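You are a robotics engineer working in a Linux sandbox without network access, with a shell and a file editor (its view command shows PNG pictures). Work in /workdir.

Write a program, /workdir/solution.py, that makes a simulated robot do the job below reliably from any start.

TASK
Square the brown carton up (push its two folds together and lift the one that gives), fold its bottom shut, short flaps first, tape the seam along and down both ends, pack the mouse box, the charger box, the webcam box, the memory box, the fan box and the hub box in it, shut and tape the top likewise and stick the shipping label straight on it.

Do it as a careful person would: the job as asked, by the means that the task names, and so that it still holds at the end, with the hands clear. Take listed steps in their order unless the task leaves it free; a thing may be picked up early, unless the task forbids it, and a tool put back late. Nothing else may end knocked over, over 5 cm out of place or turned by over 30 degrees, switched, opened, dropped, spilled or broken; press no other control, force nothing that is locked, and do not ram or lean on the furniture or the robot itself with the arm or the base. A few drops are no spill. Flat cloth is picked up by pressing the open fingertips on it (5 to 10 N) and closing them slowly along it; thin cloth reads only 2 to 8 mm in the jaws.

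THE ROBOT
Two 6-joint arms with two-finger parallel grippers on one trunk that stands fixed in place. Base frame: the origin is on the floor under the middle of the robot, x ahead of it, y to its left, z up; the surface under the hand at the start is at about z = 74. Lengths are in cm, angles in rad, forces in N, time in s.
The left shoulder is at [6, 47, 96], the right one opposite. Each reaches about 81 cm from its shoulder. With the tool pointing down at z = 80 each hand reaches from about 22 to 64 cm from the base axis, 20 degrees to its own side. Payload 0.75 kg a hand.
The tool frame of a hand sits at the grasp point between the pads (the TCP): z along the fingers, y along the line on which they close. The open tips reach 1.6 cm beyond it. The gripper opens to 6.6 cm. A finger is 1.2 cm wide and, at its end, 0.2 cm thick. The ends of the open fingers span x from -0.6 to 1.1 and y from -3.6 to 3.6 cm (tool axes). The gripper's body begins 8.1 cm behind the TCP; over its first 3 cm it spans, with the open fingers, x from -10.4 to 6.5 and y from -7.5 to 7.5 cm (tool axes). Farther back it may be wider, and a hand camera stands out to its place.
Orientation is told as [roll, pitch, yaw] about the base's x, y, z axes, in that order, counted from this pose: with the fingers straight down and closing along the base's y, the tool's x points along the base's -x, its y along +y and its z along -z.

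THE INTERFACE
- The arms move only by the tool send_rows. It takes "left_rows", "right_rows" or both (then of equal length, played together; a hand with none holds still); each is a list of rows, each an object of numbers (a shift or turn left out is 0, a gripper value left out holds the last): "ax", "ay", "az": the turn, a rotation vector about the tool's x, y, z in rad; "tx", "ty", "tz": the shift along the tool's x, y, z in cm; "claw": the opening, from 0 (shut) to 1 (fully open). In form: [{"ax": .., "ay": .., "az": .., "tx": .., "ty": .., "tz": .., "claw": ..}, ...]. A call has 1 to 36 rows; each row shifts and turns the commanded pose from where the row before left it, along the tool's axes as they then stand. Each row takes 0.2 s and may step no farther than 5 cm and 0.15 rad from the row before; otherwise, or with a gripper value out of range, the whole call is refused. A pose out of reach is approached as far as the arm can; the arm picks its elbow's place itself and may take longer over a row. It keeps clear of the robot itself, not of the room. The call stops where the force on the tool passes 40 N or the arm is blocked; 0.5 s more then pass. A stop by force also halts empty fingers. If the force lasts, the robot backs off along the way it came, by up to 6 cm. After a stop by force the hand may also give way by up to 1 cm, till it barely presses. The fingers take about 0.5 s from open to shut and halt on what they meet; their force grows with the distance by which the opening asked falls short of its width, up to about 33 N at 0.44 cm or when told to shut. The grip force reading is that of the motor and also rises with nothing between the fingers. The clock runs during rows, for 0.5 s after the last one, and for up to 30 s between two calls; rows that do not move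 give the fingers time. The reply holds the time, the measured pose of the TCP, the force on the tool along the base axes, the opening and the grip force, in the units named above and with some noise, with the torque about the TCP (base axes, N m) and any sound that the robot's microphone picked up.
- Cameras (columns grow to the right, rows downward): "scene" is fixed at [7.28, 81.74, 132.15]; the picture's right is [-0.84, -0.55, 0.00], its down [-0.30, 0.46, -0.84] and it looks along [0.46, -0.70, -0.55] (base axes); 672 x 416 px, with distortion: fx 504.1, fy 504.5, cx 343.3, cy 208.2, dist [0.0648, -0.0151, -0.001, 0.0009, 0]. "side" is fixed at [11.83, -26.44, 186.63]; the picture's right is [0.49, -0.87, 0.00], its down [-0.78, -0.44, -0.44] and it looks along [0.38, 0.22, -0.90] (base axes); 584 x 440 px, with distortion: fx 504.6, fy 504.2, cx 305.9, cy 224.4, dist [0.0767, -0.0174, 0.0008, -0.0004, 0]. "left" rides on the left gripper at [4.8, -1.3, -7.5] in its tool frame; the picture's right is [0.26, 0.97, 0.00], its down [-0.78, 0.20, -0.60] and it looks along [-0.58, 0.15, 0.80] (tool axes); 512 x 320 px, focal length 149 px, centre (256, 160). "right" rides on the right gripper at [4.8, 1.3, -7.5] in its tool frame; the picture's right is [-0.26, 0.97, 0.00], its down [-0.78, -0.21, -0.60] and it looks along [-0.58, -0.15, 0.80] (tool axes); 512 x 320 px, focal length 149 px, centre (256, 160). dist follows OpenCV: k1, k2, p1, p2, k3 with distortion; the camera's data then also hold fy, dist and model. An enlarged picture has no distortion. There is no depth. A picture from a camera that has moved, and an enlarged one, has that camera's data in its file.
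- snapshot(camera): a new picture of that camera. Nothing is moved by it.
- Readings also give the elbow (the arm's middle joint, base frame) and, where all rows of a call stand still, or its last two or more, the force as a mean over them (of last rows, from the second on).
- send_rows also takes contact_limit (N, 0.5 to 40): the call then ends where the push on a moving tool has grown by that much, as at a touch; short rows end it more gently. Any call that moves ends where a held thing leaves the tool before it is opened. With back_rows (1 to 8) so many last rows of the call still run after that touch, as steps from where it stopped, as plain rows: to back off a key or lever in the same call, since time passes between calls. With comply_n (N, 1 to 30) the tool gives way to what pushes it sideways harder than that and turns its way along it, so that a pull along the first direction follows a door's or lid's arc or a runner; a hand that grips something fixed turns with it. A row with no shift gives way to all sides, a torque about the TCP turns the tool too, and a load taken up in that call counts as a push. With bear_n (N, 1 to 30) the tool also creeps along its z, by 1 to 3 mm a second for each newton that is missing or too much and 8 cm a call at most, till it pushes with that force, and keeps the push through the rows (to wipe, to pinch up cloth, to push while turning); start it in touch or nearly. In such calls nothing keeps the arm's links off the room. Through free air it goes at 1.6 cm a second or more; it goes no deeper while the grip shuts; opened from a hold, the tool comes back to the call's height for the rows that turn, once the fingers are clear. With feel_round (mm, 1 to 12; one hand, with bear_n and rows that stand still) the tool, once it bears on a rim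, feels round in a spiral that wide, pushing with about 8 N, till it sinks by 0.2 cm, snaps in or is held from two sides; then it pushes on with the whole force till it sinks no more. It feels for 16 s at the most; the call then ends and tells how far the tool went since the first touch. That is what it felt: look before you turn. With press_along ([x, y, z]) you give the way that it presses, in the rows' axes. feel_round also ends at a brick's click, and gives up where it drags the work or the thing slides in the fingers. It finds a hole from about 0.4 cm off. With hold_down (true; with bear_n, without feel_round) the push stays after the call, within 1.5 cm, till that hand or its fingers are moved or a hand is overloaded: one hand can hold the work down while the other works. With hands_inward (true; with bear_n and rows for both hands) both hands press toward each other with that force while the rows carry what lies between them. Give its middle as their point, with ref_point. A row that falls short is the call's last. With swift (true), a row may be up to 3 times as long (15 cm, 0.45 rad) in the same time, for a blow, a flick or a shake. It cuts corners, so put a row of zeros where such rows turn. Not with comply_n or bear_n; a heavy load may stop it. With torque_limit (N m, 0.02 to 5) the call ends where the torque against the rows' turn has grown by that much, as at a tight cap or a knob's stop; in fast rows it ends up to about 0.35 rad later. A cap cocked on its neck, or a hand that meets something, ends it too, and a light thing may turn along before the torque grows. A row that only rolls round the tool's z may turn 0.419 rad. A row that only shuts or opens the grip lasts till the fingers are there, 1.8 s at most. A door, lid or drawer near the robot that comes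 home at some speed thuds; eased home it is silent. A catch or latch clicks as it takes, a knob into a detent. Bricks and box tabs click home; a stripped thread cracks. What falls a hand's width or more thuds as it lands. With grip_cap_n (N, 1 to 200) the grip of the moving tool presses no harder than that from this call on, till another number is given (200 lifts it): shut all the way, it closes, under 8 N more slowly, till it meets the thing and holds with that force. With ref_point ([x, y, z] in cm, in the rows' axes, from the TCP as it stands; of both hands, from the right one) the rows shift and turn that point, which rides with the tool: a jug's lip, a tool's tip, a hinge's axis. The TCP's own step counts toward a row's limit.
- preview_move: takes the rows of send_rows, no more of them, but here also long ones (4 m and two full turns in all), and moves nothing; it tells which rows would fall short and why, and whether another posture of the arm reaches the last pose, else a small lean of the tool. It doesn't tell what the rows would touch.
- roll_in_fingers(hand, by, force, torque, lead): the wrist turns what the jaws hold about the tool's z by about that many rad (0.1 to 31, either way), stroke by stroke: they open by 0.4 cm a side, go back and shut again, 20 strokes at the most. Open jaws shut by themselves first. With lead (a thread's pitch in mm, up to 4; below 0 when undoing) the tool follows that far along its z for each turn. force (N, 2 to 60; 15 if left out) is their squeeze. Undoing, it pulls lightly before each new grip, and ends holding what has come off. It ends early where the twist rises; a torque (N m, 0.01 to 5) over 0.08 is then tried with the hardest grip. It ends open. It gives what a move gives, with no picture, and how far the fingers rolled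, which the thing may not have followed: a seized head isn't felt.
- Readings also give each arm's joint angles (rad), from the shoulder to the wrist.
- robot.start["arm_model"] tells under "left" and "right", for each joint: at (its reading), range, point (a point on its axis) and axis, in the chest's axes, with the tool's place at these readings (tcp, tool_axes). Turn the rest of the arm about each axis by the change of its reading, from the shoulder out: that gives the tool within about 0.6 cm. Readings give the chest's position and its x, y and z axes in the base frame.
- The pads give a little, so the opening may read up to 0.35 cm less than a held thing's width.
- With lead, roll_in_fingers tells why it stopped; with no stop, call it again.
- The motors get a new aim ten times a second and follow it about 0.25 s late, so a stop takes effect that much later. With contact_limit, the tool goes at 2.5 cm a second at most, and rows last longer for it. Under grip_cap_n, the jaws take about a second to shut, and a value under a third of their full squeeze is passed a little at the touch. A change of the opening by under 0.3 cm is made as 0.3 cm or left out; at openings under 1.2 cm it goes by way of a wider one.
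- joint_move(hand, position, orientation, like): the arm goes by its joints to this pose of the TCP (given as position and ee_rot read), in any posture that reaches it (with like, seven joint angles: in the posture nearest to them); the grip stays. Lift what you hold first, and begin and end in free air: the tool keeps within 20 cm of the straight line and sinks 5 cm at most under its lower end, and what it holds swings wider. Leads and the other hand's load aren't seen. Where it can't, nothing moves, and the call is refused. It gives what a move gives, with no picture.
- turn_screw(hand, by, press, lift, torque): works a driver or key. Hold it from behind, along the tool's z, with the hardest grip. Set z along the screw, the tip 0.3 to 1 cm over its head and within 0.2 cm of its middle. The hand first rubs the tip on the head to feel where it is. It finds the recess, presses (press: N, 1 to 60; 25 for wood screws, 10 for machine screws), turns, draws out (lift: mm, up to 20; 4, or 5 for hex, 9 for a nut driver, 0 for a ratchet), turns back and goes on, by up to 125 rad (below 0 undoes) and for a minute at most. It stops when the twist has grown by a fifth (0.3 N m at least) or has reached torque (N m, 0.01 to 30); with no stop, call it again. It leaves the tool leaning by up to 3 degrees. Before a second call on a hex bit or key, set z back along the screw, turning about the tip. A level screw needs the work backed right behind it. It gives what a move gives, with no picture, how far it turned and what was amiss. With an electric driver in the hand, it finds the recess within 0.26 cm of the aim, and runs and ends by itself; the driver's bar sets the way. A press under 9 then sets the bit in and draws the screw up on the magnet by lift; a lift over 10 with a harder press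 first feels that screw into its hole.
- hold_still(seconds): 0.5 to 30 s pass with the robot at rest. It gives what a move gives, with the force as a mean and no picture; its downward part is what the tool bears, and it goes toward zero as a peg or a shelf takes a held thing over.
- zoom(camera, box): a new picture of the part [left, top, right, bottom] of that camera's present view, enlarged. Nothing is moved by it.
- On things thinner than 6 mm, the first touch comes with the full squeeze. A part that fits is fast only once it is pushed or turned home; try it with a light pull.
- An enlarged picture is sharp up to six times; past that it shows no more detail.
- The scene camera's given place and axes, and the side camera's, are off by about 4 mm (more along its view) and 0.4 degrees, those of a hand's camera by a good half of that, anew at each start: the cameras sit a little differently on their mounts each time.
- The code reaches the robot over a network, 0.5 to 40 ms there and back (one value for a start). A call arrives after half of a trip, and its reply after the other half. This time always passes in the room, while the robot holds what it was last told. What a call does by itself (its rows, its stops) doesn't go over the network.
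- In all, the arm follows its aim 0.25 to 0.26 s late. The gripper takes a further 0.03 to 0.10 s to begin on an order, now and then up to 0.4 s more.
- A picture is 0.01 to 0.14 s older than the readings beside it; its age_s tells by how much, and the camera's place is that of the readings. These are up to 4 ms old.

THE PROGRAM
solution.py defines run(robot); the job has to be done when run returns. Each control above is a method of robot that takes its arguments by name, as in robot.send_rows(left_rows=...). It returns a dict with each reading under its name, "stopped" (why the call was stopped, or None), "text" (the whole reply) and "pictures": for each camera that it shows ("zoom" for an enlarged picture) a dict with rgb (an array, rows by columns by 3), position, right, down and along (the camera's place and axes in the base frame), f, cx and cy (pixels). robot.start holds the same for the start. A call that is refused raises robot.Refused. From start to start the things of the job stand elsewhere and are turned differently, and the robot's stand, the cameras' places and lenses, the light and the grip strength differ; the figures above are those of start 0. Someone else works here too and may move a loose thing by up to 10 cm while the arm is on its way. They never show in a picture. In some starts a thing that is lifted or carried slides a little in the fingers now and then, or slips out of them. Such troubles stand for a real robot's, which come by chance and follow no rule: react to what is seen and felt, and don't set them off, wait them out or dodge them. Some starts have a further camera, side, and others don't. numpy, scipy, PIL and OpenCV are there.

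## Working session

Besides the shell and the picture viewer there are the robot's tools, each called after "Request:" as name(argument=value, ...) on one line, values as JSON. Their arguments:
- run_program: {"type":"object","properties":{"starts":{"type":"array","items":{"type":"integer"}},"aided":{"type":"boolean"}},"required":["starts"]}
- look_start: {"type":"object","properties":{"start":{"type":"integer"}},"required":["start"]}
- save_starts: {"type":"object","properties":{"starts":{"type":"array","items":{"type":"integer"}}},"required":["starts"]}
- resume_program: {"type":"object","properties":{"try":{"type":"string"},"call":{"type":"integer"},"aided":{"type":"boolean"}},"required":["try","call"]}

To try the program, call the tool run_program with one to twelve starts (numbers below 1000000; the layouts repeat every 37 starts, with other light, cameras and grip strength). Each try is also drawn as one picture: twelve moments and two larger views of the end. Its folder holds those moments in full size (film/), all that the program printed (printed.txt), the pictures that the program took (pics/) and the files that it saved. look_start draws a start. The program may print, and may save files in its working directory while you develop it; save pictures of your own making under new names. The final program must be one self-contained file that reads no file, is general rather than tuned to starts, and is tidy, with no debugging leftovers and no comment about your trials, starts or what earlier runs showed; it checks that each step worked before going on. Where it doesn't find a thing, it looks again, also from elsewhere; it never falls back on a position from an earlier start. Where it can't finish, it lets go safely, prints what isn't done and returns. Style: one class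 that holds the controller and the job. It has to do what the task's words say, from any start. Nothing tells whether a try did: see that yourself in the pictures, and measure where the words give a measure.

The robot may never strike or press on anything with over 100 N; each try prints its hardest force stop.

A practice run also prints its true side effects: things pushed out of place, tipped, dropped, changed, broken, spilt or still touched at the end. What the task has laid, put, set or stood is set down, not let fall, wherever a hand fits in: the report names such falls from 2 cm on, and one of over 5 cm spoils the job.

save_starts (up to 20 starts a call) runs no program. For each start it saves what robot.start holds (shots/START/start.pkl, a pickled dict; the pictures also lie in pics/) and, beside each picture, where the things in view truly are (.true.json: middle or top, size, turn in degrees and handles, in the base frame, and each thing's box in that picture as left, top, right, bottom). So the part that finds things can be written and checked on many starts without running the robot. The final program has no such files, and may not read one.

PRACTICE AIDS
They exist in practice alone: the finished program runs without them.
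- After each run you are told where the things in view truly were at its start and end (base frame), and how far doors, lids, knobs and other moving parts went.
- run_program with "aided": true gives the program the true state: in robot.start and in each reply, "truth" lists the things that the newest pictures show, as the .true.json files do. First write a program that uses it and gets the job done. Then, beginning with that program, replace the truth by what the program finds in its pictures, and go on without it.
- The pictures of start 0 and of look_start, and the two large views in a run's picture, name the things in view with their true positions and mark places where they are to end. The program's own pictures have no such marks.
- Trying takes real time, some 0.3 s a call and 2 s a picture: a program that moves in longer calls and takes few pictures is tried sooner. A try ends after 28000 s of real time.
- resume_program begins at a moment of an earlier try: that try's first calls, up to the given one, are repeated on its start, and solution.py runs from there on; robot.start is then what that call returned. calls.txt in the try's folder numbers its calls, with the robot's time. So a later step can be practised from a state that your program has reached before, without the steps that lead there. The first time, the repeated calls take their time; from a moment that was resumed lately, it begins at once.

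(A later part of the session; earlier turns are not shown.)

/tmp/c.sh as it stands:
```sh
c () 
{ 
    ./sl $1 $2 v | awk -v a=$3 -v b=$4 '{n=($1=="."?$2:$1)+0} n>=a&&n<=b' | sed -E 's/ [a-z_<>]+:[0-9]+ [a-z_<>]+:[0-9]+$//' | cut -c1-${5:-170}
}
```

View /workdir/v/m.png

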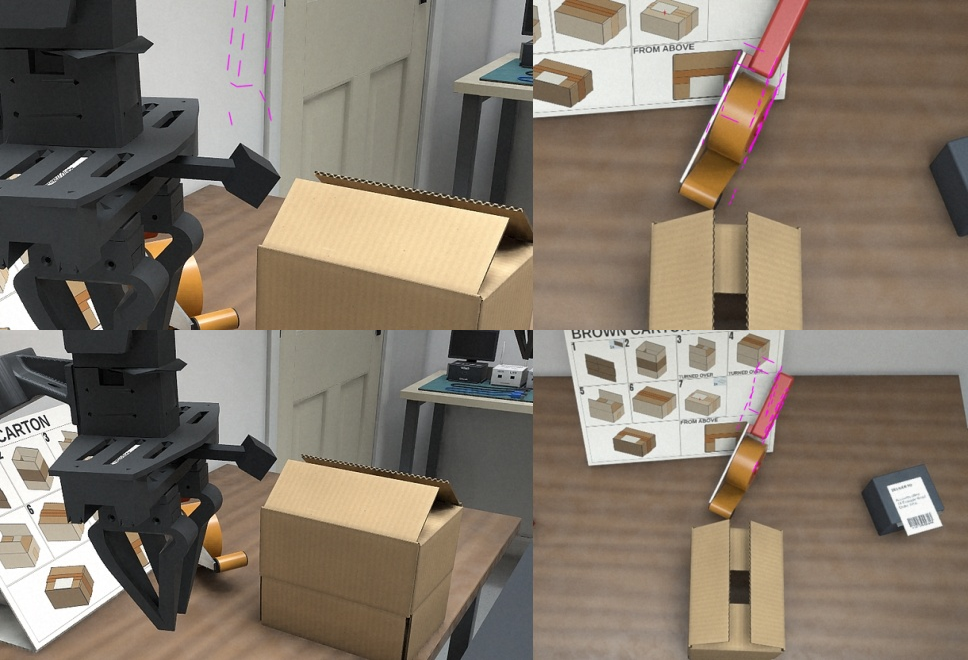

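```bash
cd /workdir && . /tmp/c.sh; for r in 085_start9 085_start30 086_start{0,2,3,5,6,9,19}; do echo $r; ./sl $r 2 v | grep -E "break_open" | grep -E "^ \." | grep -v -E "settle|travel|drag" | sed -E 's/ square_up.*//; s/w6\.[0-9]+//g; s/ t[0-9]+//' | head -4 | tail -3| cut -c1-150; done; echo S5; c 086_start5 5 252 262; echo S0;  c 086_start0 2 228 252 190 | grep -vE "spot (gun|feeder|mouse|web|mem|fan|char|hub)"
```

```text
085_start9
 . 152 l [47.3 34.5 75.7] lag[0.5 1. -0.] F[-3. 13. 10.]  r [40.9 -4.8 75.9] lag[0.8 -0.9 0.3] F[-9. -24. 16.]  break_open:1391
 . 153 r [41.2 -4.2 78.6] lag[0.7 -2. -1.7] F[1. -16. -1.]  break_open:1393
 . 154 l [47.3 34.8 77.1] lag[0.5 0.8 -0.1] F[-2. 6. 2.]  r [42.7 7.9 91.] lag[0.5 0.2 2.1] F[-3. -7. 11.]  break_open:1395
085_start30
 . 131 l [47.6 36.4 75.9] lag[0.5 1.3 0.2] F[4. 14. 1.]  r [40.7 -2.9 76.] lag[0.5 -0.6 0.5] F[-7. -19. 11.]  break_open:1391
 . 132 r [41. -2.3 78.5] lag[0.5 -1.9 -1.8] F[2. -17. -0.]  break_open:1393
 . 133 l [47.5 36.5 77.4] lag[0.4 0.9 0.1] F[-4. 5. 1.]  r [42.8 9.6 91.1] lag[0.6 0.3 2.3] F[-3. -7. 12.]  break_open:1395
086_start0
 . 201 l [47.2 22.4 75.9] lag[0. 0. 0.] F[-2. 1. 3.]  r [40.3 -18.4 75.9] lag[0. 0. 0.] F[0. 2. 3.]  break_open:1422
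 . 236 l [46.9 22.6 76.6] lag[-0.2 -0.2 0.1] F[-1. -0. 3.]  r [39.9 -18.9 76.5] lag[-0. 0.1 0.1] F[-4. -2. 3.]  break_open:1420
 . 240 l [47.4 22.3 75.8] lag[0.6 1. 0.1] F[-5. 11. 13.]  r [40.9 -17. 75.9] lag[0.6 -0.8 0.4] F[-8. -17. 15.]  break_open:1422
086_start2
 . 155 l [47.6 30.4 75.9] lag[0.6 1.2 0.1] F[-4. 14. 4.]  r [40.9 -8.9 75.9] lag[0.8 -0.8 0.4] F[-7. -19. 12.]  break_open:1422
 . 156 r [41. -8.3 78.8] lag[0.6 -1.9 -1.5] F[1. -17. -1.]  break_open:1424
 . 157 l [47.5 30.6 77.3] lag[0.4 0.9 0.1] F[-3. 7. 2.]  r [43. 3.5 91.] lag[0.8 0.1 2.1] F[-2. -7. 12.]  break_open:1426
086_start3
 . 141 l [47.4 24.4 75.9] lag[0. 0. 0.] F[-2. 3. 7.]  r [40.2 -15.4 75.9] lag[0. 0. 0.] F[4. 7. 1.]  break_open:1422
 . 176 l [47.1 25.3 76.3] lag[-0.1 -0. -0.2] F[-4. 1. 2.]  r [39.9 -16.7 76.4] lag[0.1 -0.2 0.1] F[-3. -2. 2.]  break_open:1420
 . 180 l [47.4 24.9 75.9] lag[0.5 1.1 0.2] F[-6. 15. 12.]  r [41.3 -14.5 75.9] lag[1. -1. 0.4] F[-8. -23. 18.]  break_open:1422
086_start5
 . 161 l [48.1 21. 75.8] lag[0.6 1. 0.] F[-2. 11. 16.]  r [40.7 -18. 75.9] lag[0.9 -0.8 0.4] F[-8. -20. 17.]  break_open:1422
 . 162 r [40.5 -17.4 79.1] lag[0.3 -2. -1.3] F[-1. -21. 0.]  break_open:1424
 . 163 l [48. 21.7 76.8] lag[0.4 1.3 -0.5] F[2. 7. 1.]  r [43.2 -5.6 90.8] lag[1. 0.1 2.] F[-2. -7. 14.]  break_open:1426
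086_start6
 . 132 l [47.8 29.6 75.8] lag[0.6 1.1 0.] F[-2. 14. 10.]  r [40.4 -9.7 75.8] lag[0.7 -0.9 0.3] F[-9. -24. 16.]  break_open:1422
 . 133 r [40.6 -9. 78.9] lag[0.5 -1.9 -1.5] F[0. -18. -1.]  break_open:1424
 . 134 l [47.9 29.9 77.3] lag[0.5 1. 0.1] F[-3. 6. 2.]  r [42.7 3. 91.] lag[0.6 0.3 2.2] F[-4. -7. 14.]  break_open:1426
086_start9
 . 153 l [47.8 30.4 75.8] lag[0.6 1. 0.] F[-6. 13. 13.]  r [40.8 -8.8 75.9] lag[0.9 -0.9 0.4] F[-9. -24. 17.]  break_open:1422
 . 154 r [40.8 -8.1 78.7] lag[0.6 -2. -1.6] F[-1. -19. -0.]  break_open:1424
 . 155 l [47.8 30.7 77.1] lag[0.5 0.8 -0.1] F[-5. 3. 2.]  r [42.8 3.9 90.7] lag[0.6 0.2 1.9] F[-3. -5. 6.]  break_open:1426
086_start19
 . 154 l [46.9 33.8 75.8] lag[0.2 1.3 0.1] F[-5. 15. 15.]  r [40.4 -5.4 76.] lag[0.8 -0.7 0.5] F[-7. -20. 16.]  break_open:1422
 . 155 r [40.5 -5.3 78.] lag[0.6 -2.3 -2.3] F[0. -20. -2.]  break_open:1424
 . 156 l [47.2 34. 77.] lag[0.4 1. -0.2] F[-3. 7. 1.]  r [42.5 6.9 91.] lag[0.7 0.1 2.2] F[-3. -7. 12.]  break_open:1426
S5
 255 spot carton tube [37.77 -5.42 87.1] yaw 0.1 [1. 86. 85. 0. 0.] q0.93 c0.72 moved 0.1 | err [-0.11 0.24 0.] 0.1 bab=-1 baw=92 frb=0 frt=1 leb=85 lew=88 rib=86 riw=88 
 . 256 t448 l [35.8 5.5 98.1] lag[0. -0.1 0.] F[1. -0. 3.] w0.00 r [35.7 -16.5 98.3] lag[-0.1 -0.1 0.2] F[0. 0. 2.] w0.00
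 . 257 t449 r [35.8 -16.4 97.8] lag[0.1 0. -0.2] F[-4. -3. 1.] w0.00 settle:942
 . 258 t450 r [35.7 -16.4 98.] lag[-0.1 0. -0.1] F[-2. 1. -2.] w0.00 settle:942
 . 259 t454 l [36.3 -2.3 94.5] lag[0.5 -0.1 1.8] F[-6. 11. 16.] w0.00 r [36. -10.5 90.9] lag[0.2 -0.4 -0.7] F[1. -8. 2.] w0.00
 . 260 t456 l [38. -3.6 94.3] lag[0. 0. 0.] F[2. 0. 5.] w0.00
 . 261 t457 l [38. -3.7 94.4] lag[0. -0.1 0.1] F[-1. 4. 1.] w1.98 grip:914
 . 262 t459 l [37.5 0.6 101.] lag[-0.3 0. 1.] F[5. -6. -1.] w2.00 back_off:1862
S0
 . 230 t315 l [47. 22.6 82.5] lag[-0.1 -0.1 -0.] F[-6. 2. 1.] w6.61 travel:1034
 . 231 t320 r [39.6 -18.9 82.6] lag[-0.1 0.2 0.2] F[2. 1. 3.] w6.61 travel:1034
 235 spot carton lying [44.85 9.87 74.] yaw -99.7 [88. 1. -0. -1. 0.] q0.77 c0.71 moved 0.1 | err [0.05 -0.13 -0.2] 0.3 bab=0 bat=0 baw=178 frb=0 frt=0 leb=0 let=0 lew=2 rib=0 riw=2 |
 . 236 t322 l [46.9 22.6 76.6] lag[-0.2 -0.2 0.1] F[-1. -0. 3.] w6.61 r [39.9 -18.9 76.5] lag[-0. 0.1 0.1] F[-4. -2. 3.] w6.61
 . 237 t323 l [47.2 22.9 76.4] lag[0.1 0.1 -0.1] F[-4. 1. 2.] w6.61 settle:942
 . 238 t324 l [47. 22.6 76.3] lag[-0. -0.1 -0.2] F[6. -2. -3.] w6.61 settle:942
 . 239 t325 r [40.1 -19.1 76.4] lag[0.2 -0.1 -0.] F[1. 1. 2.] w6.61 settle:942
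 . 240 t327 l [47.4 22.3 75.8] lag[0.6 1. 0.1] F[-5. 11. 13.] w6.61 r [40.9 -17. 75.9] lag[0.6 -0.8 0.4] F[-8. -17. 15.] w6.61
 . 241 t330 r [41.2 -16.4 79.3] lag[0.5 -2. -1.1] F[-1. -20. -2.] w6.61
 . 242 t335 l [47.3 22.9 76.9] lag[0.4 1.2 -0.3] F[3. 7. 1.] w6.61 r [43.1 -4.7 90.9] lag[0.8 -0.1 2.1] F[-3. -8. 14.] w6.57
 . 243 t336 l [47.1 22.4 76.9] lag[0.2 0.7 -0.3] F[3. 0. 0.] w6.61 r [42.6 -4.5 89.6] lag[0.3 0.1 0.8] F[-1. -4. 2.] w6.61
 . 245 t343 r [40.6 -15.1 80.4] lag[0. -0.2 -0.1] F[1. 0. 2.] w6.61
 . 246 t345 l [47.7 26.5 89.1] lag[0. 0.1 -0.3] F[-1. -0. -4.] w6.61
 250 spot carton lying [44.46 11.14 74.] yaw -100.7 [64. 1. -0. -1. 0.] q0.80 c0.62 moved 1.3 | err [0.06 -0.06 -0.2] 0.3 bab=0 bat=0 baw=154 leb=0 let=0 lew=26 rib=0 rit=0 riw=26 |
 251 left hand out of reach, approached as far as the arm can: row 10 (row 10: the arm can't take that pose from this posture; short by 3.4 cm and 0.087 rad)
 . 251 t350 l [30.7 6.2 91.1] lag[0. 0. 0.] F[4. -5. -2.] w0.00 travel:1034
 . 252 t351 l [30.8 6.3 91.2] lag[0. 0.1 0.2] F[4. -6. -1.] w2.01 grip:914
```

```bash
cd /workdir && ls && wc -l p/*
```

```text
__pycache__
an1.py
an1b.py
an2.py
an3.py
an4.py
an5.py
build
cal.py
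cal2.py
cal3.py
camerr.py
des2.py
design.py
dev.py
dry.py
dry2.py
dryall
gg.py
grasp.py
job.py
kin.py
lay.py
lays.py
lg
lib0.py
ln
log.txt
m.py
mkx.py
mont.py
off.py
ortho.py
p
pics
px
reach.py
runs
s_flap.py
s_tape.py
s_turn.py
shots
sl
sm
solution.py
st
start0
sub.py
t1.py
t2.py
t_cal.py
t_col.py
t_sur.py
t_tab.py
tail.py
tl
tm
tr.py
tr2.py
v
x
  247 p/a_geo.py
   75 p/b_things.py
  318 p/c_see.py
  140 p/d_poses.py
  267 p/e_arms.py
  147 p/f_look.py
  705 p/g_job.py
 1899 total
```

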